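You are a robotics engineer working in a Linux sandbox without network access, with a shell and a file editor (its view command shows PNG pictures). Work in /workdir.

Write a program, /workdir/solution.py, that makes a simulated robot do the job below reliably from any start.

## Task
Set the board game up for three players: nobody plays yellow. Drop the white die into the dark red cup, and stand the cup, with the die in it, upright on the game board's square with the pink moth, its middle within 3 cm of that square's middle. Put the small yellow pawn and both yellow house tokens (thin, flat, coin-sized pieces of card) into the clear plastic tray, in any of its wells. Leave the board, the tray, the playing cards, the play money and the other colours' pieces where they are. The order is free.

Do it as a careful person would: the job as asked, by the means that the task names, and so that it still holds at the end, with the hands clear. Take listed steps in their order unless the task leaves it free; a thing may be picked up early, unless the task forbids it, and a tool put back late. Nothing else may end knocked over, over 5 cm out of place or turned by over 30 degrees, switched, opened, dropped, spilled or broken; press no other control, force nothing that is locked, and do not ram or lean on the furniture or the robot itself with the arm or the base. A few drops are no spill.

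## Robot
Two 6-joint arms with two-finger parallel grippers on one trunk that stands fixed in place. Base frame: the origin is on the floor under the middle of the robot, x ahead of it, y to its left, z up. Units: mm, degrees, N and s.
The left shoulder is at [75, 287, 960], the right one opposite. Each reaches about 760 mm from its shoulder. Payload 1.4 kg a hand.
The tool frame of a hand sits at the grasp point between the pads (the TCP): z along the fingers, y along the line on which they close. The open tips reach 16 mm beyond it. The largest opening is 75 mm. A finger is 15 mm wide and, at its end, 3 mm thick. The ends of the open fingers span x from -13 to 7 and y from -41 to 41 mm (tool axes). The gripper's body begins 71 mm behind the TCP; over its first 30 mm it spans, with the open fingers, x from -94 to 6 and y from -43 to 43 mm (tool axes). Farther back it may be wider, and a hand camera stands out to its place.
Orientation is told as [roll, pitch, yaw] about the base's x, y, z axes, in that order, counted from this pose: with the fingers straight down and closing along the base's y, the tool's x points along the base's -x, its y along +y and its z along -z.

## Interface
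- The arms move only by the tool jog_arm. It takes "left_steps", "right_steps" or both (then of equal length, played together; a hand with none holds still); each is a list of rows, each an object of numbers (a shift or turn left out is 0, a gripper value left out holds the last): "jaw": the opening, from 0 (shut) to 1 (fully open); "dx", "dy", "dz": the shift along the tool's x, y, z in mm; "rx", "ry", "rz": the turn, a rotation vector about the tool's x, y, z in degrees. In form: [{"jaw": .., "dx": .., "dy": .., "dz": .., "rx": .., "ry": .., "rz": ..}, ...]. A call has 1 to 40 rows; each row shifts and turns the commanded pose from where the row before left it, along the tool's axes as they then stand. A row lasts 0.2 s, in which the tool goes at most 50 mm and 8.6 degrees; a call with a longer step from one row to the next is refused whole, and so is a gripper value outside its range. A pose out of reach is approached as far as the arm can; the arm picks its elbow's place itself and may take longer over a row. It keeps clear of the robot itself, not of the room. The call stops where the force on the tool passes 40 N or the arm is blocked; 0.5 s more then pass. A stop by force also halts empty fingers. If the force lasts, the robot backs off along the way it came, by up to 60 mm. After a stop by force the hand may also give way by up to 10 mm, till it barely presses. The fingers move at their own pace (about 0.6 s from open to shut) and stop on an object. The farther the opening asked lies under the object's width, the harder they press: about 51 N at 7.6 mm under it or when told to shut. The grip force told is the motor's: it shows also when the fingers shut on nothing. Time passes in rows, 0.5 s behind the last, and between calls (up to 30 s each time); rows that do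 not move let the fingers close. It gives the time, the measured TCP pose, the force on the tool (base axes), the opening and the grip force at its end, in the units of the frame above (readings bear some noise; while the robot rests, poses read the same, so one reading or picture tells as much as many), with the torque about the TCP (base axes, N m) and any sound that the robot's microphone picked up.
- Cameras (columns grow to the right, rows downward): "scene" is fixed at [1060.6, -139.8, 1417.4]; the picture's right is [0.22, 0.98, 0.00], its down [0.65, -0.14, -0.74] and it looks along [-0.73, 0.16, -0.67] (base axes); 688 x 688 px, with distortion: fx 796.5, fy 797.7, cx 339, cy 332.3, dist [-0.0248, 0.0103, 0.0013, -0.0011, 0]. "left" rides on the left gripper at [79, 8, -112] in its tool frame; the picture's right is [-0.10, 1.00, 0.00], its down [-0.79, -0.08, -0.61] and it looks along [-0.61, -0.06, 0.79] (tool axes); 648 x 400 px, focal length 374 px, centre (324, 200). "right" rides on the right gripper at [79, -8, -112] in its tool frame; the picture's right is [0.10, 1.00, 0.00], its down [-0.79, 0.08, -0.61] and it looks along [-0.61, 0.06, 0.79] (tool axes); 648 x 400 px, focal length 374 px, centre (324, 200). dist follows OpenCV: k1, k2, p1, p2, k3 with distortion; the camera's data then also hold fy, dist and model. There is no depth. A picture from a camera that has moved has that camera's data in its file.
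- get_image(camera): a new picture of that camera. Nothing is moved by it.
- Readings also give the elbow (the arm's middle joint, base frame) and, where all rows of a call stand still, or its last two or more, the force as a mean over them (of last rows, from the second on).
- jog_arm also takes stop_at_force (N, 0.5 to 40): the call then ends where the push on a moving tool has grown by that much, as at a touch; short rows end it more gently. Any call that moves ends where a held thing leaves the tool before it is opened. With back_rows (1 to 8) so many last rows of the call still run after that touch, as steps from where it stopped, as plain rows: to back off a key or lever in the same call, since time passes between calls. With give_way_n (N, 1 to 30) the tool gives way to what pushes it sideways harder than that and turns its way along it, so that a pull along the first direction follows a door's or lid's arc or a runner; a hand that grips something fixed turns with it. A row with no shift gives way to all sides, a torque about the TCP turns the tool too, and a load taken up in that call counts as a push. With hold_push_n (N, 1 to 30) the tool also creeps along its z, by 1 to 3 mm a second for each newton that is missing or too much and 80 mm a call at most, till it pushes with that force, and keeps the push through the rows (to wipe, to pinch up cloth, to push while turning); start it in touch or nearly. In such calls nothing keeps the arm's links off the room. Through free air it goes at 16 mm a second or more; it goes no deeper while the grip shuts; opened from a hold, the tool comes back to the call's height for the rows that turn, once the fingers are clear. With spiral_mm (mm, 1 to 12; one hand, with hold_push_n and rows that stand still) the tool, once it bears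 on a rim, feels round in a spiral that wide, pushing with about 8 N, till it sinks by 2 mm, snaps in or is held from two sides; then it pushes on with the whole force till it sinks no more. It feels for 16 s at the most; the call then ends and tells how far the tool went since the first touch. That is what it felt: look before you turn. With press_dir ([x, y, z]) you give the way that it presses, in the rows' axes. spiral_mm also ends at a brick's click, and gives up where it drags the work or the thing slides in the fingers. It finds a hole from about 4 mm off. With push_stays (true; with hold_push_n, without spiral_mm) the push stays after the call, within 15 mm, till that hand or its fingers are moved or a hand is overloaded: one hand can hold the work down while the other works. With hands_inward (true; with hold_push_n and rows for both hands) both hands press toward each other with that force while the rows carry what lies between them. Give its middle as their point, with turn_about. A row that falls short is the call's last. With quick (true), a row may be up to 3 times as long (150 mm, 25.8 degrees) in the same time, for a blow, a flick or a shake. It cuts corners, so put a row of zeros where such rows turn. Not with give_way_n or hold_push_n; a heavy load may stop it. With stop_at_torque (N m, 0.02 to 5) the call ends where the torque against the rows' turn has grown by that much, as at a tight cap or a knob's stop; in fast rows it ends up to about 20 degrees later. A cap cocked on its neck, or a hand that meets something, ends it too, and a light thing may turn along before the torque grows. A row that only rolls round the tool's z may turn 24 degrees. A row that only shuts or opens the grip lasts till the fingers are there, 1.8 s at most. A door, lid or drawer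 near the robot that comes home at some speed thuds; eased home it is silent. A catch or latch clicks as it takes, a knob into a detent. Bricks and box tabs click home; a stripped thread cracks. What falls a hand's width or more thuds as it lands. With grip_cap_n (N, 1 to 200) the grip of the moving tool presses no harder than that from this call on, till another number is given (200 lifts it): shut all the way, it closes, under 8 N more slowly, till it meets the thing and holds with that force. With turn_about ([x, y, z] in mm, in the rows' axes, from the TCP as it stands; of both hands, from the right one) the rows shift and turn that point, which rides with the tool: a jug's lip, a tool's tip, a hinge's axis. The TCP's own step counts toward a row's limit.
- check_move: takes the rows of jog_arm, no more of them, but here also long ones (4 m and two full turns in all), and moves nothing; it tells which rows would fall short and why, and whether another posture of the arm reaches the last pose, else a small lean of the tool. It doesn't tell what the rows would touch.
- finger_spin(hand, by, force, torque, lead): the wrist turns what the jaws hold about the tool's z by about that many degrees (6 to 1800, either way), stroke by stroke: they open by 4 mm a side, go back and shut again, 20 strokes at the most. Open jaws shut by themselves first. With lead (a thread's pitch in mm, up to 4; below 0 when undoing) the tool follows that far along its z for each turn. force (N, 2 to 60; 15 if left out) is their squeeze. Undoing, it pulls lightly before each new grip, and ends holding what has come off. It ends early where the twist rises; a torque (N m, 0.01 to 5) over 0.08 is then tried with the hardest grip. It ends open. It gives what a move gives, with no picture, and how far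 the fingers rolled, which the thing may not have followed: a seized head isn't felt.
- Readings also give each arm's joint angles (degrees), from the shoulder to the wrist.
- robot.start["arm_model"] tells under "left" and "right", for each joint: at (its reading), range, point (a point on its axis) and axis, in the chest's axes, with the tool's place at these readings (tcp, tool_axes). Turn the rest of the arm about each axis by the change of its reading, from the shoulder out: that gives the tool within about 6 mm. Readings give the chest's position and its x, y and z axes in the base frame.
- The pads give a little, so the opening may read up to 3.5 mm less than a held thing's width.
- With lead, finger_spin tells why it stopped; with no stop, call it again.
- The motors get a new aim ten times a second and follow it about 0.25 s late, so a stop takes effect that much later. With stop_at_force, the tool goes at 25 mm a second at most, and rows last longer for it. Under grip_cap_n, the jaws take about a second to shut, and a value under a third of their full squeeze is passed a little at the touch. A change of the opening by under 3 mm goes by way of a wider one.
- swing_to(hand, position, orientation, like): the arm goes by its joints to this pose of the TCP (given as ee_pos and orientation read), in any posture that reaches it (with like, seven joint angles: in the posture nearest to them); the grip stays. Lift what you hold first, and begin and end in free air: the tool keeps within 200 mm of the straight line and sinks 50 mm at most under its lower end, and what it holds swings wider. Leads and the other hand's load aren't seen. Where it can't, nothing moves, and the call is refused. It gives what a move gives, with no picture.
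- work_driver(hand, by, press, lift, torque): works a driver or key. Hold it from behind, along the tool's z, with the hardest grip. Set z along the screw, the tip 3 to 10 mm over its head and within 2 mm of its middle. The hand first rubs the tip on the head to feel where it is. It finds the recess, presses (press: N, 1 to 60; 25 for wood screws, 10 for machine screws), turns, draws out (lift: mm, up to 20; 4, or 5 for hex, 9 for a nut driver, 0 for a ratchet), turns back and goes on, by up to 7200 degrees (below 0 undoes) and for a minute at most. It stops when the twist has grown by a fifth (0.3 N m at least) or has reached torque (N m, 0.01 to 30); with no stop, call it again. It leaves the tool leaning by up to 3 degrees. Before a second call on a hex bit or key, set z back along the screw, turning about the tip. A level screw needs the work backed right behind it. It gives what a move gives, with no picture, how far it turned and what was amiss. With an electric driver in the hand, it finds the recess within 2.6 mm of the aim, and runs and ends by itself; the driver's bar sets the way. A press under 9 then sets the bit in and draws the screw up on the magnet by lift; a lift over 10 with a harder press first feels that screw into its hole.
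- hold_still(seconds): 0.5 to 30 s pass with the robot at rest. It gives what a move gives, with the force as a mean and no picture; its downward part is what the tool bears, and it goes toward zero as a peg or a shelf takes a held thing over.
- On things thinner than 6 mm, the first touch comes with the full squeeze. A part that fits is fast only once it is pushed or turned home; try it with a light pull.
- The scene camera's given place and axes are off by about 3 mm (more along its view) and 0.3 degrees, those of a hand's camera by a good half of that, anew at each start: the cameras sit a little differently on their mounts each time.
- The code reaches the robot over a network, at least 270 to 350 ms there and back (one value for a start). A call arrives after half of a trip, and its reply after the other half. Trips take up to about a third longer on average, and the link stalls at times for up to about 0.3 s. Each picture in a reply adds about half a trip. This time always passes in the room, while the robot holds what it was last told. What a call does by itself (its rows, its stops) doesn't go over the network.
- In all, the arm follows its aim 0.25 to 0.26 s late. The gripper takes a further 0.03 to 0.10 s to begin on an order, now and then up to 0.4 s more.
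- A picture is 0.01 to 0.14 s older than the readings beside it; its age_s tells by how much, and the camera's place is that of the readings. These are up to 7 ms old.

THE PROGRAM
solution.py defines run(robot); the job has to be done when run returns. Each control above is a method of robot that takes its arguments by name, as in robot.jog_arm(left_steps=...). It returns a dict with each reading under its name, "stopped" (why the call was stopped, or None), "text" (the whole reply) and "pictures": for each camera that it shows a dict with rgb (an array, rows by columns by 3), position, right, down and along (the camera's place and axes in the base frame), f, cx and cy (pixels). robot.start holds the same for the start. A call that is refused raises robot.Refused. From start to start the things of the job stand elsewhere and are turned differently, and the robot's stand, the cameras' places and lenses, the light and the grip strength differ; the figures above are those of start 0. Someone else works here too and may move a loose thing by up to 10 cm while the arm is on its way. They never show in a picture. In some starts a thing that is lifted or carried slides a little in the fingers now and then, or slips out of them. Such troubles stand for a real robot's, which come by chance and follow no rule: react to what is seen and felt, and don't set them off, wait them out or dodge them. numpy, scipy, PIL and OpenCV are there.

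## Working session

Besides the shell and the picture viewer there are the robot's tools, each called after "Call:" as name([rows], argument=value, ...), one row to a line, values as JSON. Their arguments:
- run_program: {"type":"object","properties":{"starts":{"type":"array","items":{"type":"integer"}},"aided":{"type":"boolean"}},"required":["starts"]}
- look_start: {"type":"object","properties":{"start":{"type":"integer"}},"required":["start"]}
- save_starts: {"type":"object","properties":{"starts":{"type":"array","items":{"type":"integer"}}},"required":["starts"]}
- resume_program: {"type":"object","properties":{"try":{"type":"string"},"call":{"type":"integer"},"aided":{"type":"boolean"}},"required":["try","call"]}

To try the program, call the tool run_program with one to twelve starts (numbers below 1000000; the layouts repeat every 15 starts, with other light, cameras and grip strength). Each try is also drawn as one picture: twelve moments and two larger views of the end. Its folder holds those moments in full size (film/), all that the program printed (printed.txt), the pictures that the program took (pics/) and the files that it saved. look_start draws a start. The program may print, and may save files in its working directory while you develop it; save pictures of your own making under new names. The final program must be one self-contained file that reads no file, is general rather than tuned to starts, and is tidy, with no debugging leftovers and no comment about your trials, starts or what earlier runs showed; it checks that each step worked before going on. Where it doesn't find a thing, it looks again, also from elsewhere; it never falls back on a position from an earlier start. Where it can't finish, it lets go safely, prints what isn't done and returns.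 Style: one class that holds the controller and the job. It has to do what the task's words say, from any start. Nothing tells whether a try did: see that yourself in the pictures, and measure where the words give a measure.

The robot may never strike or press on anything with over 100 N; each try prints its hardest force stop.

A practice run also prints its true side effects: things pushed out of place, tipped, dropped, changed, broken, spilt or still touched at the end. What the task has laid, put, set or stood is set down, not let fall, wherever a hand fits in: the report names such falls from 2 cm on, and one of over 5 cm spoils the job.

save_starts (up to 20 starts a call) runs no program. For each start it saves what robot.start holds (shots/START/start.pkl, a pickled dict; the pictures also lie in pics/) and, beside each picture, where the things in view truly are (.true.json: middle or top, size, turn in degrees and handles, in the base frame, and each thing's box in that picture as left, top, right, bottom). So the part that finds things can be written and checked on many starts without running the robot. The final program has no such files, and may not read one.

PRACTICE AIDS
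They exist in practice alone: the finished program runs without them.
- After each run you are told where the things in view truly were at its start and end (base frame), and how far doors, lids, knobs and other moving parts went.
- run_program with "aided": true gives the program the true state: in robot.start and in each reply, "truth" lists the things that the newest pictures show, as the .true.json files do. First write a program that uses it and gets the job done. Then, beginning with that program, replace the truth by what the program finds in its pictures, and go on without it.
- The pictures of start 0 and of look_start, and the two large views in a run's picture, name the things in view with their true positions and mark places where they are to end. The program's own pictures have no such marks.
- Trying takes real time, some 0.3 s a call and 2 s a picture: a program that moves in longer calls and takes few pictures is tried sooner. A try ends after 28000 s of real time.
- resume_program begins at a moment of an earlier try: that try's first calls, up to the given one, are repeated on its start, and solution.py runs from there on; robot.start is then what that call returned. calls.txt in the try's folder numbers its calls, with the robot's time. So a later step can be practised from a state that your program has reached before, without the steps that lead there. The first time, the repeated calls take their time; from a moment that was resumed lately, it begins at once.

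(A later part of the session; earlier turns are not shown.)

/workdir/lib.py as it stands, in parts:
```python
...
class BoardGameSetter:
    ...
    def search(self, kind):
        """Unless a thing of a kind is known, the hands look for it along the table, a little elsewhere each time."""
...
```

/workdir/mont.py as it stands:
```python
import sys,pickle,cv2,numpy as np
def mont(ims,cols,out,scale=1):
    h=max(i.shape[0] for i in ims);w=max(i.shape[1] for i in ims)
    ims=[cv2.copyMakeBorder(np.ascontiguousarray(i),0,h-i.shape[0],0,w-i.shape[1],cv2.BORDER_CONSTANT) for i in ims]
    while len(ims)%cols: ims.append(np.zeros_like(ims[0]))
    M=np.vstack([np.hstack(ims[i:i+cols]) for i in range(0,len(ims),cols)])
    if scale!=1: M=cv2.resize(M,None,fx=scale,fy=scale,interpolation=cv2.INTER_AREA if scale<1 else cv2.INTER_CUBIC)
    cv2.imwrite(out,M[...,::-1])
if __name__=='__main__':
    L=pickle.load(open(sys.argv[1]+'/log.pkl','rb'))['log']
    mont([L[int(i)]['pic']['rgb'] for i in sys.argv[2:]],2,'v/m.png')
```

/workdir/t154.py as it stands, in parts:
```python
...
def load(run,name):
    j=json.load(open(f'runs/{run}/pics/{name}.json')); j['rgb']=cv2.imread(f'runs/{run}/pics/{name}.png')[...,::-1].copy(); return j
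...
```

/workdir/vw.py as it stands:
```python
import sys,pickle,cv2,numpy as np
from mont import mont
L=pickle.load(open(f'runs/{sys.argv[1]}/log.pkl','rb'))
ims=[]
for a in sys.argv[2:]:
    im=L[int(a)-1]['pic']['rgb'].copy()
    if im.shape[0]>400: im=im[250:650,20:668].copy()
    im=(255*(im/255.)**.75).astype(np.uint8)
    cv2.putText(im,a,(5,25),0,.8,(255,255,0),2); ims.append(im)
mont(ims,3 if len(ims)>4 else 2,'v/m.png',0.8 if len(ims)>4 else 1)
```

View /workdir/runs/046_start144/film.png

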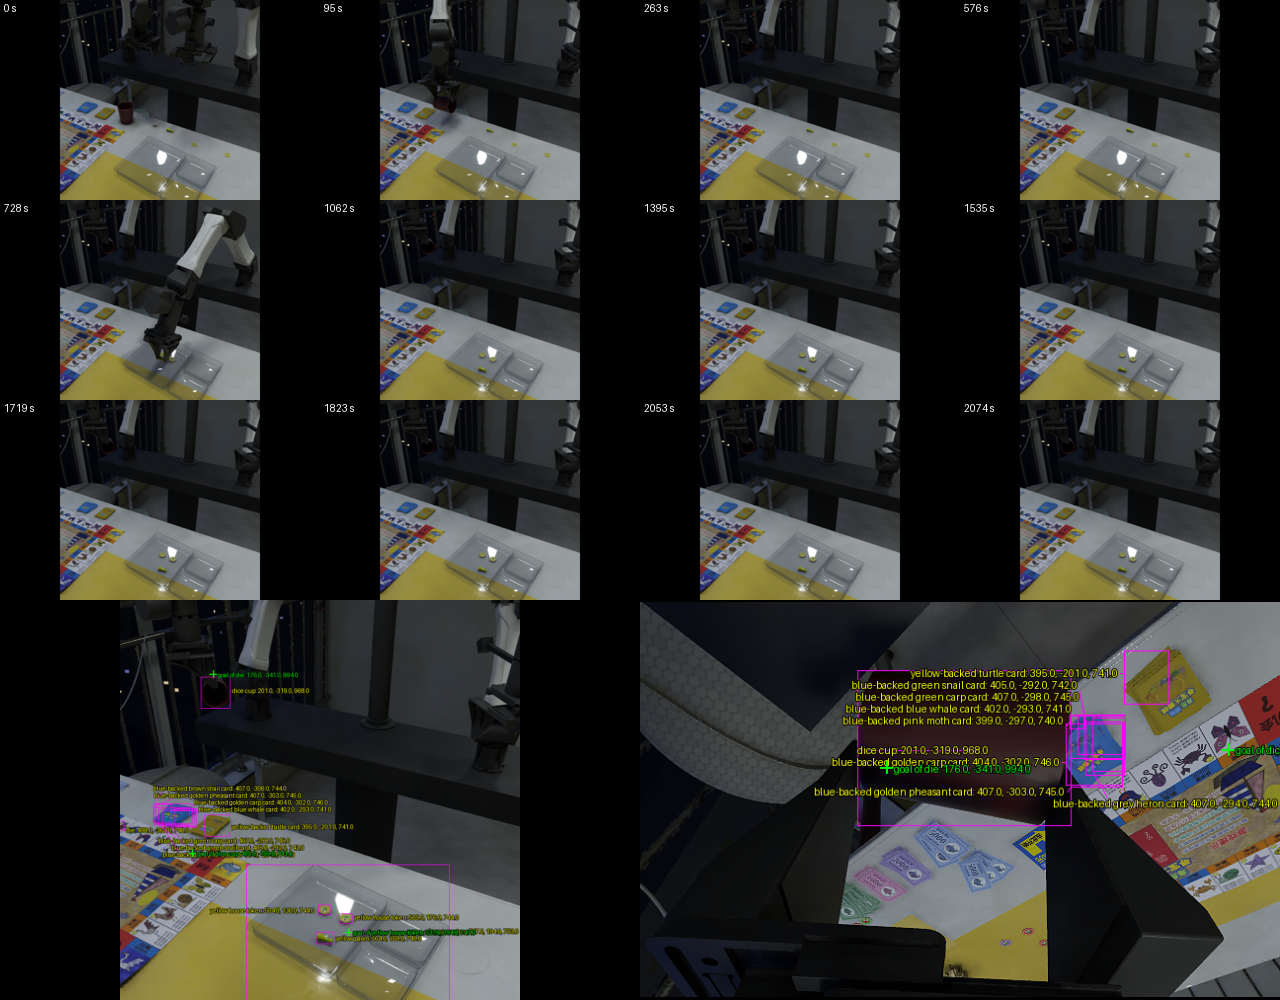

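```bash
cd /workdir && sed -n 1,50p runs/046_start144/dev.txt | cut -c1-300; python vw.py 046_start144 4 5 7 8 9 10
```

```text
[1 scene t=3.2] 
     cup[401. -86.] s0.94 e[ 1.5 -0.5] | moth[ 497. -167.] s0.59 e[1.9 1.7] | tray[574. 179.]175 s0.80 e[ 6.3 -1. ] | token[400. 330.] s0.79 e[ 5.6 -2.6] | token[406. 212.] s0.76 e[ 5.  -1.8] | pawn[379. 102.]90 s0.84 e[ 4.  -1.2] | die[377.  33.]40 s0.84 e[ 3.9 -0.7]   unseen: [] 5.1s
== pick die
[2 left t=12.2] [354.  14. 887.  -1.  -5.  40.]
     token[399. 201.] s0.72 e[ -1.9 -12.8] | pawn[373.  91.]89 s0.84 e[ -2.1 -11.6] | die[371.  22.]35 s0.87 e[ -2.3 -11.8]   unseen: ['cup', 'moth', 'tray', 'token'] 2.2s
[3 left t=18.3] [369.  16. 795.  -1.  -6.  35.]
     token[399. 202.] s0.86 e[ -2.1 -12.2] | pawn[373.  92.]90 s0.90 e[ -1.8 -11. ] | die[371.  23.]35 s0.89 e[ -1.8 -11.1]   unseen: ['cup', 'moth', 'tray', 'token'] 1.9s
  lower left [368.6  21.1 756.5   0.   -6.   35. ] miss [ 0.4  0.   2.1 -0.1  0.2  0.1] lag [ 1.2 -4.3  7.2 -1.1  0.2  0.4] True
  touch [ 0.1 -0.1 -0.5 -0.   0.  -0. ] lag 11.7
  grip left 33.7 -> 12.5 slide [ 0.5 -2.2]
  carried die [392.2 -92.4 852.1   1.  -17.9 -30.1] w 12.5 12.5
[4 left t=36.6] [392. -92. 852.   1. -18. -30.]
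     cup[ 398. -106.] s0.86 e[ -2.3 -20.1]   unseen: ['moth', 'tray', 'token', 'token', 'pawn'] 0.5s
  lower left [ 392.7 -103.3  806.8    0.   -18.   -30. ] miss [ 0.2 -1.1 -1.7 -0.2 -0.1 -0.2] lag [ 2.7 -1.7  6.3 -0.1 -0.7 -0.1] True
  grip left 12.5 -> 22.6 slide [-0.  -0.4]
[5 right t=58.3] [ 407. -114.  865.   -0.    8.  -30.]
  peek True
[6 scene t=62.5] 
     cup[ 396. -104.] s0.86 e[ -5.8 -16.2] | moth[ 491. -181.] s1.00 e[ -3.9 -12.4] | tray[569. 169.]175 s0.79 e[  0.9 -11.3] | token[392. 322.] s0.79 e[ -2.  -11.4] | token[398. 202.] s0.86 e[ -2.8 -12.3] | pawn[372.  91.]90 s0.90 e[ -2.8 -11.7]   unseen: [] 6.1s
== pick cup
[7 right t=72.0] [ 347. -105.  881.    0.  -18.   -1.]
     cup[398. -97.] s0.96 e[-4.2 -9.2]   unseen: ['moth', 'tray', 'token', 'token', 'pawn'] 2.3s
[8 right t=77.2] [395. -95. 856.   0. -19.  -0.]
     cup[402. -94.] s0.95 e[-0.3 -6.1] | pawn[571. -97.]192 s0.88 e[ 196.5 -200.1]   unseen: ['moth', 'tray', 'token', 'token', 'pawn'] 2.8s
  lower right [397.5 -94.1 798.9   0.  -18.    0. ] miss [ 3.3  5.   2.5  0.4 -0.4  0.3] lag [ 3.   4.   5.4  0.9 -0.6 -0.1] True
  grip right 74.7 -> 74.2 slide [-0.5  0.5]
Setback: the cup is not in the fingers.
  grip right 74.2 -> 75.1 slide [ 0.2 -0.4]
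[9 right t=94.4] [398. -91. 858.  -0. -17.   1.]
     cup[445. -70.] s0.91 e[42.5 17.3]   unseen: ['moth', 'tray', 'token', 'token', 'pawn', 'pawn'] 2.5s
[10 scene t=102.3] 
     moth[ 493. -176.] s1.00 e[-1.6 -6.6] | tray[570. 172.]175 s0.79 e[ 2.1 -7.8] | token[393. 325.] s0.79 e[-1.1 -8.3] | token[400. 205.] s0.86 e[-1.3 -8.6] | pawn[374.  95.]90 s0.90 e[-1.2 -8.1]   unseen: ['pawn', 'cup'] 5.3s
[11 right t=112.6] [450. -80. 867.   1.   8. -75.]
[12 right t=124.2] [440. -60. 865.  -0.   8. 120.]
[13 right t=135.9] [484. -29. 879.  29.   8. -30.]
  peek False
[14 right t=139.6] [326.   9. 918.  -1.  -0.  -0.]
     token[399. 207.] s0.93 e[-1.9 -6.8] | cup[366.  20.] s1.00 e[38.8  7.8]   unseen: ['moth', 'tray', 'token', 'pawn', 'pawn'] 2.8s
[15 left t=149.1] [323. 191. 926.   2.   1.   1.]
     token[394. 327.] s0.82 e[-0.1 -6.2] | token[400. 208.] s0.83 e[-0.9 -6.1] | pawn[373.  97.]90 s0.86 e[-1.7 -6. ]   unseen: ['moth', 'tray', 'pawn', 'cup'] 2.8s
[16 right t=158.5] [ 321. -169.  926.   -1.    1.   -0.]
     moth[ 490. -177.] s0.51 e[-5.  -8.5] | cup[ 363. -134.] s1.00 e[42.  28.7]   unseen: ['tray', 'token', 'token', 'pawn', 'pawn'] 1.9s
[17 left t=166.9] [326. 370. 926.   0.   0.   1.]
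     token[393. 339.] s0.84 e[-0.6  5.8] | token[400. 219.] s0.81 e[-1.2  5.4]   unseen: ['moth', 'tray', 'pawn', 'pawn', 'cup'] 2.3s
[18 right t=175.8] [ 320. -330.  924.   -0.    1.   -1.]
     cup[ 362. -294.] s1.00 e[42. 28.]   unseen: ['moth', 'tray', 'pawn', 'pawn', 'token', 'token'] 2.3s
[19 left t=184.5] [326. 496. 928.  -0.  -1.   0.]
     token[393. 339.] s0.83 e[-0.9  6.3]   unseen: ['moth', 'tray', 'pawn', 'pawn', 'token', 'cup'] 2.2s
[20 left t=191.7] [392.  21. 922.   6. -16.  -1.]
     moth[ 490. -177.] s0.42 e[-4.8 -7.7]   unseen: ['tray', 'pawn', 'pawn', 'token', 'token', 'cup'] 1.9s
```

View /workdir/v/m.png

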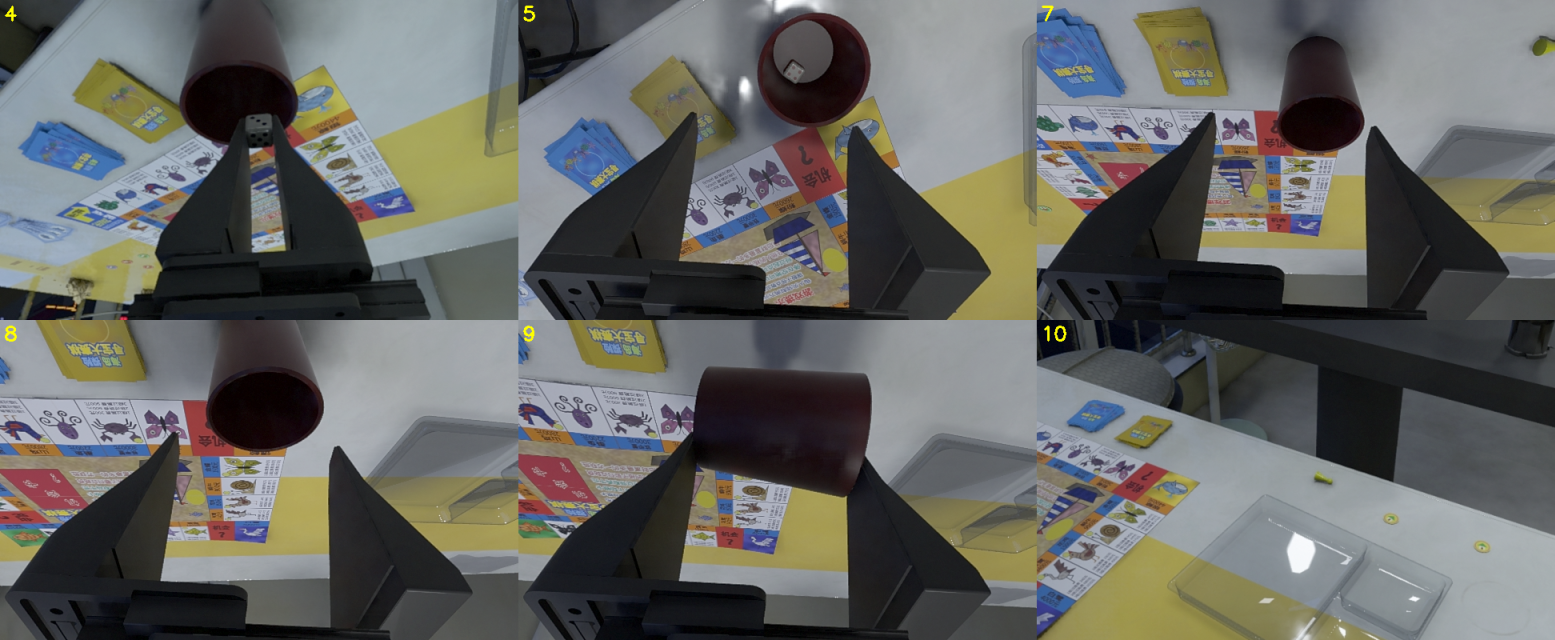

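```bash
cd /workdir && cat > a14.py <<'E'
import sys,glob,pickle,re,numpy as np
np.set_printoptions(precision=1,suppress=True,linewidth=200)
for R in sys.argv[1:]:
  for d in sorted(glob.glob(f'runs/{R}_*')):
    try: ev,slots,_=pickle.load(open(d+'/ev.pkl','rb')); txt=open(d+'/dev.txt').read()
    except Exception: continue
    m=re.search(r'== pick cup.*?(  lower (\w+) \[([^\]]*)\] miss \[([^\]]*)\])',txt,re.S)
    if not m: continue
    n=int(re.findall(r'^\[(\d+) ',txt[:m.start(1)],re.M)[-1]); pose=np.array(m.group(3).split(),float); miss=np.array(m.group(4).split(),float)
    x=np.zeros(0);P=np.zeros((0,0));cur=0;rec=None
    for e in ev:
        if e[0]=='add':
            k=len(e[1]); x=np.r_[x,e[3]]; P=np.pad(P,(0,k)); P[e[1],e[1]]=e[2]**2
        elif e[0]=='uns': P[e[1],e[1]]+=e[2]**2
        elif e[0]=='look':
            if e[2]>n: break
            cur=e[2]
            if e[1]!='scene':
                p=slots[e[1]][-6:]; x[p]=0;P[p]=0;P[:,p]=0;P[p,p]=np.square([.2]*3+[1]*3)
        else:
            H=np.pad(e[1],((0,0),(0,len(x)-e[1].shape[1]))); S=H@P@H.T+e[3]**2*np.eye(len(H)); K=P@H.T@np.linalg.inv(S); r=e[2]-H@x
            x=x+K@r; P=P-K@S@K.T
            if cur==n and len(H)==2 and rec is None: rec=(H,e[2],r)
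    H,z,r=rec; c,s=np.cos(np.radians(pose[5])),np.sin(np.radians(pose[5])); T=np.array([[c,-s],[s,c]])
    post=(z-np.pad(H,((0,0),(0,len(x)-H.shape[1])))@x)@T
    print(d[5:],'pre',r@T,'post',post,'miss',miss[:2]@T,'off',(post[1]-(miss[:2]@T)[1]).round(1))
E
python a14.py 029 031 041 043 045 046
```

```text
041_start133 pre [ 2.4 -1.8] post [ 0.7 -0.5] miss [0.7 0.7] off -1.2
041_start134 pre [-0.5 -0.8] post [-0.2 -0.3] miss [0.9 0.4] off -0.7
041_start135 pre [-0.6 -1. ] post [-0.2 -0.4] miss [1.  0.4] off -0.8
041_start136 pre [0.5 0.6] post [0.3 0.2] miss [ 1.4 -0.1] off 0.3
041_start137 pre [-1.5 -2.1] post [-1.  -0.4] miss [ 0.  -0.1] off -0.3
041_start138 pre [ 1.1 -2.3] post [ 0.4 -0.9] miss [0.2 0. ] off -0.9
041_start139 pre [ 3.2 -0.9] post [ 1.1 -0.4] miss [0.4 0.2] off -0.6
041_start140 pre [-1.  -0.5] post [-0.4 -0.1] miss [0.3 0.7] off -0.8
041_start141 pre [ 5.3 -0.8] post [ 1.6 -0.3] miss [1.4 0.9] off -1.2
041_start142 pre [0.3 0.8] post [-0.2  0.7] miss [ 1.5 -1.4] off 2.1
043_start154 pre [ 3.6 -1.7] post [ 1.2 -0.7] miss [ 0.4 -0.4] off -0.3
043_start19 pre [ 1.9 -0.3] post [ 0.6 -0.1] miss [ 0.6 -1. ] off 0.9
043_start34 pre [ 2.7 -1.8] post [ 0.8 -0.7] miss [2.6 1. ] off -1.7
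043_start4 pre [ 3.5 -1. ] post [ 0.7 -0.3] miss [ 0.4 -0.7] off 0.4
043_start49 pre [ 0.2 -1.9] post [ 0.1 -0.8] miss [1.4 0.2] off -1.0
043_start64 pre [ 2.7 -0.4] post [ 0.9 -0.2] miss [0.2 0.6] off -0.8
045_start19 pre [ 2.7 -1.6] post [ 0.5 -0.4] miss [2.7 0.5] off -0.9
045_start2 pre [-1.3  0. ] post [-0.6  0.3] miss [0.4 0.8] off -0.5
045_start34 pre [-0.7 -1.2] post [-0.4 -0.2] miss [-0.2 -1.6] off 1.4
045_start4 pre [ 3.2 -0.9] post [ 0.6 -0.2] miss [ 0.1 -0.6] off 0.4
045_start49 pre [ 0.2 -0.9] post [ 0.1 -0.3] miss [1.  0.6] off -0.9
045_start7 pre [1.7 0.7] post [0.1 0.7] miss [0.1 0.4] off 0.3
045_start8 pre [ 0.4 -0.1] post [ 0.1 -0. ] miss [0.7 2. ] off -2.0
046_start144 pre [2.4 3.2] post [0.7 1. ] miss [3.3 5. ] off -4.0
```

```bash
cd /workdir && wc -l src/*.py && cat src/40_ctrl.py
```

```text
  178 src/10_head.py
  432 src/20_vision.py
   54 src/30_kinds.py
  752 src/40_ctrl.py
 1416 total


class BoardGameSetter:
    """The controller and the job.

    The hands and the scene camera truly lie somewhat off their readings.  One Kalman
    filter holds these errors together with the places of the things and of the table's
    borders; every picture updates it, and all poses are planned as true poses.
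    """

    def __init__(self, robot):
        self.robot = robot
        self.reading = robot.start
        self.command = {hand: self.read_pose(hand) for hand in HANDS}
        self.state, self.covariance = np.zeros(0), np.zeros((0, 0))
        self.error_slots = {"scene": self.add_unknowns([0.3] * 3 + [3.5] * 3)}
        for hand in HANDS:
            self.error_slots[hand] = self.add_unknowns(
                [1.4] * 6 + [0.6] * 3 + [3, 3, 2] + [1.5] * 6 + [0.8] * 3 + HAND_PLAY)
        self.borders = {kind: self.add_unknowns([500, 0.2]) for kind in BORDER_NOISE}
        self.things = []
        self.mirages = []           # what only the scene camera saw and a close look did not
        self.board = None           # the board's print as the scene camera saw it when the moth was found
        self.looks = 0
        self.vain_searches = Counter()
        self.busy = None            # the hand that is out of its parking place
        self.load = None
        self.approach = None        # the hand and pose that were last aimed at a thing
        self.spoilt = []            # the approaches that ended in a setback
        self.die_released = False
        self.die_in_cup = False

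    # ------------------------------------------------------------ estimation

    def add_unknowns(self, spreads, values=0.0):
        slots = np.arange(len(spreads)) + len(self.state)
        self.state = np.pad(self.state, (0, len(spreads)))
        self.covariance = np.pad(self.covariance, (0, len(spreads)))
        self.state[slots] = values
        self.covariance[slots, slots] = np.square(spreads)
        return slots

    def surprise(self, rows, miss, noise):
        """How many standard deviations a measurement lies off its prediction."""
        spread = rows @ self.covariance @ rows.T + noise ** 2 * np.eye(len(miss))
        return np.sqrt(miss @ np.linalg.solve(spread, miss))

    def absorb(self, rows, miss, noise):
        spread = rows @ self.covariance @ rows.T + noise ** 2 * np.eye(len(miss))
        gain = self.covariance @ rows.T @ np.linalg.inv(spread)
        self.state = self.state + gain @ miss
        self.covariance = self.covariance - gain @ spread @ gain.T

    def read_pose(self, hand):
        return np.r_[self.reading[hand + "_ee_pos"], self.reading[hand + "_orientation"]].astype(float)

    def error_basis(self, camera):
        """Maps the filter's state to the present turn and shift error of a camera or hand."""
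        basis = np.zeros((6, len(self.state)))
        if camera == "scene":
            basis[:, self.error_slots[camera]] = np.eye(6)
        else:
            x, y, pitch = (self.read_pose(camera)[[0, 1, 4]] - [430, 0, 0]) / [200, 200, 20]
            axes = joint_axes(self.robot.start["arm_model"][camera], self.reading[camera + "_joint angles"])
            tilt, shift = np.hsplit(np.eye(6), 2)
            basis[:, self.error_slots[camera]] = np.hstack(
                [tilt @ axes.T, np.eye(6), x * shift, y * shift, pitch * tilt, np.eye(6)])
        return basis

    def error(self, camera):
        return self.error_basis(camera) @ self.state

    def true_pose(self, hand):
        return disturbed(self.read_pose(hand), self.error(hand))

    def corrected(self, shot):
        return moved(shot.view, shot.pivot, self.error(shot.camera))

    def sighting(self, shot, ray, z):
        """Where a ray (camera axes) meets the plane z, and how that depends on the state."""
        view = self.corrected(shot)
        ray = view.axes @ ray
        point = view.place + ray * (z - view.place[2]) / ray[2]
        motion = np.hstack([np.radians(np.cross(np.eye(3), point - shot.pivot).T), np.eye(3)])
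        onto_plane = np.column_stack([np.eye(2), -ray[:2] / ray[2]])
        return point[:2], onto_plane @ motion @ self.error_basis(shot.camera)

    # ------------------------------------------------------------ what lies where

    def add_thing(self, kind, xy):
        thing = SimpleNamespace(kind=kind, slots=self.add_unknowns([200, 200], xy), yaw=0.0,
                                score=0.0, seen_by=set(), last_look=0)
        self.things.append(thing)
        return thing

    def forget(self, thing):
        """Forgets a thing; a tray that has moved has taken its contents along."""
        self.things = [other for other in self.things if other is not thing and not (
            other.kind in FOR_THE_TRAY and thing.kind == "tray" and self.inside(thing, self.place_of(other)))]

    def dismiss(self, thing):
        """Forgets a thing; if it is small and no hand has seen it, the scene camera is not believed again."""
        self.forget(thing)
        if thing.seen_by == {"scene"} and thing.kind not in LARGE_KINDS:
            self.mirages.append(thing)

    def unsettle(self, thing, spread):
        self.covariance[thing.slots, thing.slots] += spread ** 2

    def place_of(self, thing):
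        return self.state[thing.slots]

    def border_x(self, kind, y):
        offset, slope = self.state[self.borders[kind]]
        return offset + slope * y

    def every(self, *kinds):
        return [thing for thing in self.things if thing.kind in kinds]

    def inside(self, tray, xy, margin=0):
        return (np.abs((xy - self.place_of(tray)) @ plane_turn(tray.yaw)) - margin < TRAY_HALF).all()

    def in_tray(self, xy, margin=0):
        return any(self.inside(tray, xy, margin) for tray in self.every("tray"))

    def is_stowed(self, thing):
        return thing.kind in FOR_THE_TRAY and self.in_tray(self.place_of(thing))

    def all_stowed(self, kind):
        things = self.every(kind)
        return len(things) >= FOR_THE_TRAY.get(kind, np.inf) and all(map(self.is_stowed, things))

    def loose(self, kind):
        """The known things of a kind, but for those that are already in the tray."""
        things = [thing for thing in self.every(kind) if not self.is_stowed(thing)]
        if kind == "token" and not self.all_stowed(kind):
            return self.every(PERCHED) or things or self.every(UPENDED)
        return things

    def known(self, kind, near=None):
        """The likeliest loose thing of a kind, or the one nearest to a place."""
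        if not self.loose(kind):
            raise Setback(f"no {kind} is in sight")
        if near is None:
            return max(self.loose(kind), key=lambda thing: (len(thing.seen_by), thing.score))
        return min(self.loose(kind), key=lambda thing: distance(self.place_of(thing), near))

    def clearance(self, points, ignore=None):
        """The least gap between a set of points (or each of many sets) and the known things."""
        least = np.full(points.shape[:-2], np.inf)
        for thing in self.things:
            if thing is ignore:
                continue
            kind = KINDS[thing.kind]
            local = (points[..., :2] - self.place_of(thing)) @ plane_turn(thing.yaw)
            gap = np.linalg.norm(np.maximum(np.abs(local) - kind.half, 0), axis=-1) - kind.radius
            for middle, half in WELLS if thing.kind == "tray" else []:
                gap = np.maximum(gap, (half - np.abs(local - middle)).min(-1))
            least = np.minimum(least, np.maximum(gap, points[..., 2] - TABLE_Z - kind.top).min(-1))
        return least

    # ------------------------------------------------------------ looking

    def shoot(self, camera):
        view = make_view(self.robot.get_image(camera=camera)["pictures"][camera])
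        self.looks += 1
        if camera == "scene":
            return SimpleNamespace(camera=camera, view=view, pivot=view.place)
        pose = self.read_pose(camera)
        for solid in hand_solids(self.opening(camera)):
            hide(view, in_base(pose, solid))
        play = self.error_slots[camera][-6:]
        self.state[play] = 0
        self.covariance[play] = self.covariance[:, play] = 0
        self.covariance[play, play] = np.square(HAND_PLAY)
        return SimpleNamespace(camera=camera, view=view, pivot=pose[:3])

    def note_borders(self, shot):
        for kind, slots in self.borders.items():
            view = self.corrected(shot)
            points = find_border(view, kind)
            for ray in [] if points is None else (at_height(points, TABLE_Z) - view.place) @ view.axes:
                (x, y), rows = self.sighting(shot, ray, TABLE_Z)
                rows = -rows[:1]
                rows[0, slots] = 1, y
                miss = np.array([x - self.border_x(kind, y)])
                if self.surprise(rows, miss, BORDER_NOISE[kind]) < 4:
                    self.absorb(rows, miss, BORDER_NOISE[kind])

    def is_mimicked(self, kind, xy):
        """Whether a find lies where the board's print, or a token seen at a wrong height, would look like it."""
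        if kind == "token":
            return any(distance(self.place_of(token), xy) < 35 for token in self.every(PERCHED))
        return kind in ("die", UPENDED) and any(on_board(self.place_of(moth), xy, 8) for moth in self.every("moth"))

    def plausible(self, camera, kind, xy):
        """Whether a find lies on the table and is neither a known mirage nor something else."""
        others = [mirage for mirage in self.mirages if camera == "scene" and mirage.kind == kind]
        if kind == PERCHED:
            return self.in_tray(xy, 10)
        if (kind == UPENDED or (kind, camera) == ("die", "scene")) and self.in_tray(xy, 10):
            return False
        if kind == UPENDED:
            others += self.every(*FOR_THE_TRAY)
        return xy[0] > self.border_x("edge", xy[1]) - 10 and not self.is_mimicked(kind, xy) and all(
            distance(self.place_of(other), xy) > (25 if kind == UPENDED else 12) for other in others)

    def finds(self, shot, kind, area):
        view = self.corrected(shot)
        followed = (kind, shot.camera) == ("moth", "scene") and self.board and follow_moth(view, self.board)
        found = followed or KINDS[kind].find(view, area)
        return view, [find for find in found if self.plausible(shot.camera, kind, find.xy)]

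    def note_things(self, shot, kind, area):
        """Enters what a picture shows of one kind of thing, and forgets what is gone."""
        view, finds = self.finds(shot, kind, area)
        seen, unseen = [], self.every(kind)
        for thing in unseen:
            self.unsettle(thing, 0.3)
        for found in finds:
            z = TABLE_Z + KINDS[kind].seen_at
            ray = (at_height(found.xy, z) - view.place) @ view.axes
            z += TRAY_FLOOR * (kind in FOR_THE_TRAY and self.in_tray(found.xy))
            noise = KINDS[kind].noise * np.clip(np.linalg.norm(ray) / 500, 0.5, 1.2)

            def compare(known):
                xy, rows = self.sighting(shot, ray, z)
                rows = -rows
                rows[[0, 1], known.slots] = 1
                return rows, xy - self.place_of(known), noise

            thing = min(unseen, key=lambda known: self.surprise(*compare(known)), default=None)
            if thing is None or self.surprise(*compare(thing)) > 3.5:
                if found.score < KINDS[kind].sure:
                    continue
                thing = self.add_thing(kind, found.xy)
            seen.append(thing)
            unseen = [other for other in unseen if other is not thing]
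            self.absorb(*compare(thing))
            if shot.camera != "scene" or thing.seen_by <= {"scene"} or kind == "tray":
                thing.yaw, thing.score = found.yaw, found.score
            thing.seen_by.add(shot.camera)
            thing.last_look = self.looks
        for thing in unseen:
            xy = self.place_of(thing)
            replaced = any(kind in LARGE_KINDS or distance(self.place_of(other), xy) < 19 for other in seen)
            if replaced or self.is_mimicked(kind, xy):
                self.forget(thing)
            elif self.should_show(shot, thing):
                (self.forget if shot.camera == "scene" else self.dismiss)(thing)

    def should_show(self, shot, thing):
        """Whether a picture would show a thing to be picked if that were still in its place."""
        if thing.kind in ("moth", "tray") or self.is_stowed(thing):
            return False
        xy, kind = self.place_of(thing), KINDS[thing.kind]
        if shot.camera == "scene":
            fair = not self.busy and "scene" in thing.seen_by
        else:
            fair = not self.load and distance(xy, shot.pivot) < (50 if thing.kind == "cup" else 90)
        patch = top_view(self.corrected(shot), around(xy, max(kind.radius, 16)), TABLE_Z + kind.top, 2.0)
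        return fair and patch.seen.all()

    def look(self, camera, kinds=None):
        """Takes a picture and enters what it shows; the tray is left to the scene camera, heights to the hands."""
        shot = self.shoot(camera)
        self.note_borders(shot)
        shot.view.stripe_x = self.border_x("stripe", 0)
        area = WORK_AREA if camera == "scene" else around(shot.pivot, 220)
        for kind in kinds or [kind for kind in KINDS if kind != (PERCHED if camera == "scene" else "tray")]:
            self.note_things(shot, kind, area)
            for thing in self.every(kind):
                if kind == "cup":
                    hide(self.corrected(shot), cup_outline(self.place_of(thing)))
                elif kind == "moth" and camera == "scene":
                    self.board = self.board or board_marks(self.corrected(shot), self.place_of(thing))
                    hide(self.corrected(shot), at_height(self.place_of(thing) + BOARD_CORNERS, TABLE_Z))

    def search(self, kind):
        """Unless a thing of a kind is known, the hands look for it along the table, a little elsewhere each time."""
        shift = 40 * self.vain_searches[kind]
        for (x, pitch), y in product(((0, 0), (70, -18)), np.array([10, 190, -170, 370, -330, 500]) - shift):
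            if self.loose(kind) or self.all_stowed(kind) or self.vain_searches[kind] >= 4:
                return
            backs = np.arange(0, 200, 10)
            poses = [(self.border_x("edge", y) + x - back, y, SEARCH_Z, 0, pitch, 0) for back in backs]
            hand, pose = self.best(HANDS, poses, backs / 4, FULL_OPENING)
            with suppress(Setback):
                self.travel(hand, pose, FULL_OPENING)
            self.look(hand, ["tray"] if kind == "tray" else None)
        self.vain_searches[kind] += 1

    def require(self, kind):
        """Searches for a thing without which a step cannot go on."""
        self.search(kind)
        return self.known(kind)

    # ------------------------------------------------------------ moving
< truncated lines 305-460 >
...s.append(pose)
                costs.append(cost + 0.6 * abs(pitch - grip.pitch) + overhang * (3 if thing.kind == "token" else 0.3))
        dead_ends = set()
        for hand, pose in self.ranked(HANDS, poses, costs, grip.opening, thing):
            if (hand, pose[4]) not in dead_ends:
                with suppress(Setback):
                    plan_release(hand, pose)
                    return hand, pose
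                dead_ends.add((hand, pose[4]))
        raise Setback(f"the {thing.kind} cannot be gripped")

    def way_out(self, token):
        """The direction in which a token finds the most room: in a well if it is perched, else well in reach."""
        ways = heading(np.arange(0, 360, 10)).T
        ends = at_height(self.place_of(token) + SLIDES[token.kind] * ways, TABLE_Z)
        room = self.clearance(ends[:, None], token)
        usable = (room > 5) & [self.in_tray(end[:2]) == (token.kind == PERCHED) for end in ends]
        if token.kind != PERCHED:
            effort = np.min([strain(hand, np.pad(ends, ((0, 0), (0, 3)))) for hand in HANDS], 0)
            room = np.min([room, ends[:, 0] - self.border_x("edge", ends[:, 1]), CRAMPED + REACH * (1 - effort)], 0)
        return ways[np.lexsort((room, usable))[-1]]

    def plan_touch(self, token):
        """Shut fingertips on top of a token: on its middle if they fit there, else toward its free side."""
        place, way = self.place_of(token), self.way_out(token)
        options = list(product((0, 3, 6, 9), (0, -10, -20, -30), range(-120, 121, 10)))
        poses = [touching_pose((0, 0, TIP), place + off * way, (0, pitch, yaw)) for off, pitch, yaw in options]
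        poses = raised(np.array(poses), KINDS[token.kind].top + 0.5)
        return self.best(HANDS, poses, [off ** 2 / 4 - pitch / 2 for off, pitch, _ in options], 0, token)

    def plan_aside(self, hand, grasp):
        """A free spot near the middle of the table's edge, from where the other hand can take a thing on."""
        spots = np.array([(self.border_x("edge", y) + x, y) for x in (35, 60) for y in range(-80, 81, 20)])
        room = self.clearance(at_height(spots, TABLE_Z)[:, None])
        costs = np.maximum(70 - room, 0) - distance(spots, SHOULDERS[hand]) / 3
        poses = np.column_stack([spots, np.tile(grasp[2:], (len(spots), 1))])
        return self.best([hand], poses[room > 40], costs[room > 40], FULL_OPENING)[1]

    def plan_in_cup(self, hand, _grasp):
        """The fingers' wedge stands upright in the cup's mouth."""
        mouth = at_height(self.place_of(self.known("cup")), TABLE_Z + CUP_HEIGHT)
        leans = [(0, pitch, yaw) for pitch in (-18, -24, -30) for yaw in range(-120, 121, 15)]
        poses = [pose_with((-8, 0, -6), mouth, lean) for lean in leans]
        return self.best([hand], poses, [-lean[1] for lean in leans], DIE_SIDE, self.known("cup"))[1]

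    def plan_on_moth(self, hand, grasp):
        """The cup keeps the pitch that it was taken with, and so stays upright."""
        foot = at_height(self.place_of(self.known("moth")), TABLE_Z + 1)
        cup_foot = HELD_RIM + tool_axes(grasp).T @ (0, 0, -CUP_HEIGHT)
        poses = [pose_with(cup_foot, foot, (0, grasp[4], yaw)) for yaw in range(-120, 121, 15)]
        cup = next(iter(self.every("cup")), None)
        return self.best([hand], poses, np.zeros(len(poses)), FULL_OPENING, cup)[1]

    def plan_in_tray(self, hand, _grasp):
        """A free spot on a well's floor, rather over the grey table, where yellow things show."""
        tray = self.known("tray")
        spots = np.array([np.add(middle, (x, y)) for middle, half in WELLS
                          for x in np.arange(20 - half[0], half[0] - 19, 10.5)
                          for y in np.arange(20 - half[1], half[1] - 19, 12.5)])
        spots = self.place_of(tray) + spots @ plane_turn(tray.yaw).T
        room = self.clearance(at_height(spots, TABLE_Z)[:, None])
        on_stripe = spots[:, 0] > self.border_x("stripe", spots[:, 1]) - 20
        spot_costs = 1.5 * np.maximum(30 - room, 0) + 15 * on_stripe
        poses, costs = [], []
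        for pitch, cost in ((0, 0), (-10, 3), (-20, 6), (-30, 9), (-42, 40)):
            for yaw in range(-90, 91, 30):
                # Just clear of the floor, since the light tray slides at a touch.
                low = raised(touching_pose((0, 0, TIP), (0, 0), (0, pitch, yaw)), TRAY_FLOOR + 4 - pitch / 8)
                poses += list(low + np.pad(spots, ((0, 0), (0, 4))))
                costs += list(spot_costs + cost)
        return self.best([hand], poses, costs, 30)[1]

    # ------------------------------------------------------------ picking and placing

    def close_in(self, kind, plan_release):
        """Brings a hand to just above a thing of a kind, looking again at each stage of the way."""
        thing = self.known(kind)
        for _ in range(4):
            hand, pose, grip = self.plan_approach(thing, plan_release)
            for close in (False, True):
                self.approach = hand, pose
                self.travel(hand, raised(pose, grip.over + 16) if close else lookout(pose), grip.opening)
                self.look(hand)
                thing, aimed = self.known(kind, self.place_of(thing)), pose
                new_hand, pose, new_grip = self.plan_approach(thing, plan_release)
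                if new_hand != hand or new_grip is not grip or distance(pose, aimed) > 40:
                    break
            else:
                near = np.linalg.norm((pose - aimed)[:3]) < 12 and np.abs(pose - aimed)[3:].max() < 16
                if near and thing.last_look == self.looks:
                    return hand, pose, thing, grip
        raise Setback(f"the {thing.kind} does not show from close by")

    def slide(self, hand, pose, token):
        """Draws a token along under the shut fingertips, and looks where it has got to."""
        stroke = (SLIDES[token.kind] + SLIDING_LAG) * self.way_out(token)
        if not self.lower(hand, pose, SHUT_FINGERS.over):
            raise Setback("the fingers did not get down onto the token")
        self.touch_down(hand)
        self.jog(hand, [self.command[hand] + np.pad(stroke, (0, 4))], stride=4)
        self.forget(token)
        self.rise(hand, TABLE_Z + 80)
        self.look(hand)

    def holding(self):
        least, most = GRIPS[self.load.kind].widths
        return least < self.opening(self.load.hand) < most

    def pick(self, hand, pose, thing, grip):
        kind = thing.kind
        self.unsettle(thing, 10)
        if not self.lower(hand, pose, grip.over):
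            raise Setback(f"the fingers did not get down beside the {kind}")
        if kind != "cup":
            self.touch_down(hand)
        self.load = SimpleNamespace(kind=kind, hand=hand, grasp=pose, taken_at=self.true_pose(hand))
        self.forget(thing)
        if kind == "token":
            self.seat_tips(hand)
        self.grip(hand, grip.shut, grip_cap_n=grip.force)
        self.check_load()
        self.go(hand, self.load.taken_at, raised(self.load.taken_at, 15 + SAG), stride=8)
        self.check_load()

    def fetch(self, kind, plan_release):
        """Takes a thing into a hand that can bring it to its place; False if it had to be shifted first."""
        hand, pose, thing, grip = self.close_in(kind, plan_release)
        if grip is SHUT_FINGERS:
            self.slide(hand, pose, thing)
            return False
        self.pick(hand, pose, thing, grip)
        with suppress(Setback):
            plan_release(hand, pose)
            return True
        aside = self.plan_aside(hand, pose)
        self.carry(aside, 18)
        self.set_down(aside)
        self.look(hand)
        return False

    def carry(self, pose, least_lift):
        """Takes the load to above a pose, as low as the things on the way allow."""
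        hand, start = self.load.hand, self.true_pose(self.load.hand)
        points = hand_points(self.opening(hand) + 10)
        if self.load.kind == "cup":
            grasp = self.load.grasp
            outline = cup_outline(in_base(grasp, HELD_RIM)[0, :2])
            points = np.vstack([points, (outline - grasp[:3]) @ tool_axes(grasp)])
        for z in np.arange(pose[2] + least_lift, TRAVEL_Z + 40, 3):
            way = at_least(np.linspace(start, pose, 20), z)
            if self.clearance(in_base(way, points)).min() > 12:
                break
        self.rise(hand, z)
        self.go(hand, way[-1], stride=20)

    def check_load(self):
        if not self.holding():
            raise Setback(f"the {self.load.kind} is not in the fingers")

    def release(self):
        """Opens just enough to let go, and draws the fingers straight up."""
        load, self.load = self.load, None
        self.grip(load.hand, FULL_OPENING if load.kind == "cup" else self.opening(load.hand) + 10)
        self.go(load.hand, raised(self.true_pose(load.hand), GRIPS[load.kind].over + 30), stride=8)

    def set_down(self, pose):
        """Lowers the load onto the table or the board until it bears, and lets go."""
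        self.lower(self.load.hand, raised(pose, self.load.taken_at[2] - self.load.grasp[2]), 8)
        self.touch_down(self.load.hand)
        self.check_load()
        self.release()

    def let_go_safely(self):
        """Puts what a hand may still hold back where it was taken, and looks around from there."""
        if not self.load:
            return
        self.die_in_cup = self.die_in_cup and self.load.kind != "cup"
        with suppress(Setback, self.robot.Refused):
            self.reading = self.robot.hold_still(seconds=1.0)
            if self.holding():
                pose = raised(self.load.taken_at, 2)
                self.carry(pose, 15)
                self.lower(self.load.hand, pose, 10)
        with suppress(Setback, self.robot.Refused):
            self.release()
            self.look(self.busy)

    def bring(self, plan_release, kind, least_lift, cameras):
        """Carries the load over its target, and on if that turns out to have moved."""
        for _ in range(4):
            aimed = plan_release(self.load.hand, self.load.grasp)
            place = self.place_of(self.known(kind))
            self.carry(aimed, least_lift)
            self.check_load()
            for camera in cameras:
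                self.look(camera, [kind])
                if self.known(kind).last_look == self.looks:
                    break
            shift = self.place_of(self.known(kind)) - place
            if np.linalg.norm(shift) < 8:
                return aimed + np.r_[shift, 0, 0, 0, 0]
        raise Setback(f"the {kind} does not stay in one place")

    # ------------------------------------------------------------ the job

    def drop_die(self):
        self.search("moth")
        self.require("cup")
        if self.die_released and self.peek_into_cup():
            return
        self.search("die")
        if self.loose("die"):
            if not self.fetch("die", self.plan_in_cup):
                return
            self.die_released = False
            hand = self.load.hand
            pose = self.bring(self.plan_in_cup, "cup", 42, [hand, "scene"])
            if self.known("cup").last_look != self.looks or not self.lower(hand, pose, 30):
                raise Setback("the fingers did not find the cup's mouth")
            self.check_load()
            self.release()
            self.die_released = True
            self.unsettle(self.known("cup"), 5)
        if not self.peek_into_cup():
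            raise Setback("the die does not show in the cup")

    def peek_into_cup(self):
        """Looks down into the cup, from up to three sides; notes and tells whether the die shows."""
        xy = self.place_of(self.known("cup"))
        sight = 250 * turn([0, -20, 0])[:, 2]
        # A rolled hand reaches farther; its camera stays over the cup and sees it toward the picture's side.
        leans = list(product((0, -15, 15, -30, 30), (8, 4, 0), range(-120, 121, 15)))
        poses = [pose_with(CAMERA + turn([lean[0], 0, 0]) @ sight, at_height(xy, TABLE_Z), lean) for lean in leans]
        costs = [abs(roll) / 4 - pitch for roll, pitch, _ in leans]
        yaws = []
        for hand, pose in self.ranked(HANDS, poses, costs, FULL_OPENING):
            if not self.die_in_cup and len(yaws) < 3 and all(abs(pose[5] - yaw) >= 45 for yaw in yaws):
                yaws.append(pose[5])
                with suppress(Setback):
                    self.travel(hand, pose, FULL_OPENING)
                self.die_in_cup = shows_die_in_cup(self.corrected(self.shoot(hand)), xy)
        return self.die_in_cup

    def stand_cup(self):
        self.require("moth")
        self.require("cup")
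        if not self.cup_is_on_moth() and self.fetch("cup", self.plan_on_moth):
            self.set_down(self.bring(self.plan_on_moth, "moth", 18, ["scene"]))

    def stow(self, kind):
        self.require("tray")
        self.search(kind)
        if self.all_stowed(kind) or not self.fetch(kind, self.plan_in_tray):
            return
        hand = self.load.hand
        pose = self.bring(self.plan_in_tray, "tray", 24, ["scene"])
        if not self.lower(hand, pose, 14):
            raise Setback("the fingers did not get down to the tray's floor")
        self.check_load()
        self.release()
        self.look(hand)

    def cup_is_on_moth(self):
        return any(distance(self.place_of(cup), self.place_of(moth)) < 18
                   for cup in self.every("cup") for moth in self.every("moth"))

    def open_steps(self):
        """What is not yet done, and the step that does it."""
        steps = [("the die is not in the cup", self.die_in_cup, self.drop_die),
                 ("the cup is not on the moth square", self.cup_is_on_moth(), self.stand_cup),
                 ("a yellow token is not in the tray", self.all_stowed("token"), partial(self.stow, "token")),
                 ("the yellow pawn is not in the tray", self.all_stowed("pawn"), partial(self.stow, "pawn"))]
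        return {lack: step for lack, done, step in steps if not done}

    def set_up(self):
        """Works through the open steps; one that fails three times makes way for the others."""
        for hand in HANDS:
            self.park(hand)
        tries = Counter()
        while True:
            self.withdraw()
            self.look("scene")
            steps = self.open_steps()
            lack = min(steps, key=lambda lack: tries[lack] // 3, default=None)
            if lack is None or tries[lack] >= 12:
                break
            tries[lack] += 1
            self.approach = None
            try:
                steps[lack]()
            except (Setback, self.robot.Refused) as trouble:
                print(f"Setback: {trouble}.")
                self.spoilt += [self.approach] if self.approach else []
                self.let_go_safely()
        print("Not done: " + "; ".join(steps) + "." if steps else "The game is set up for three players.")


def run(robot):
    BoardGameSetter(robot).set_up()
```

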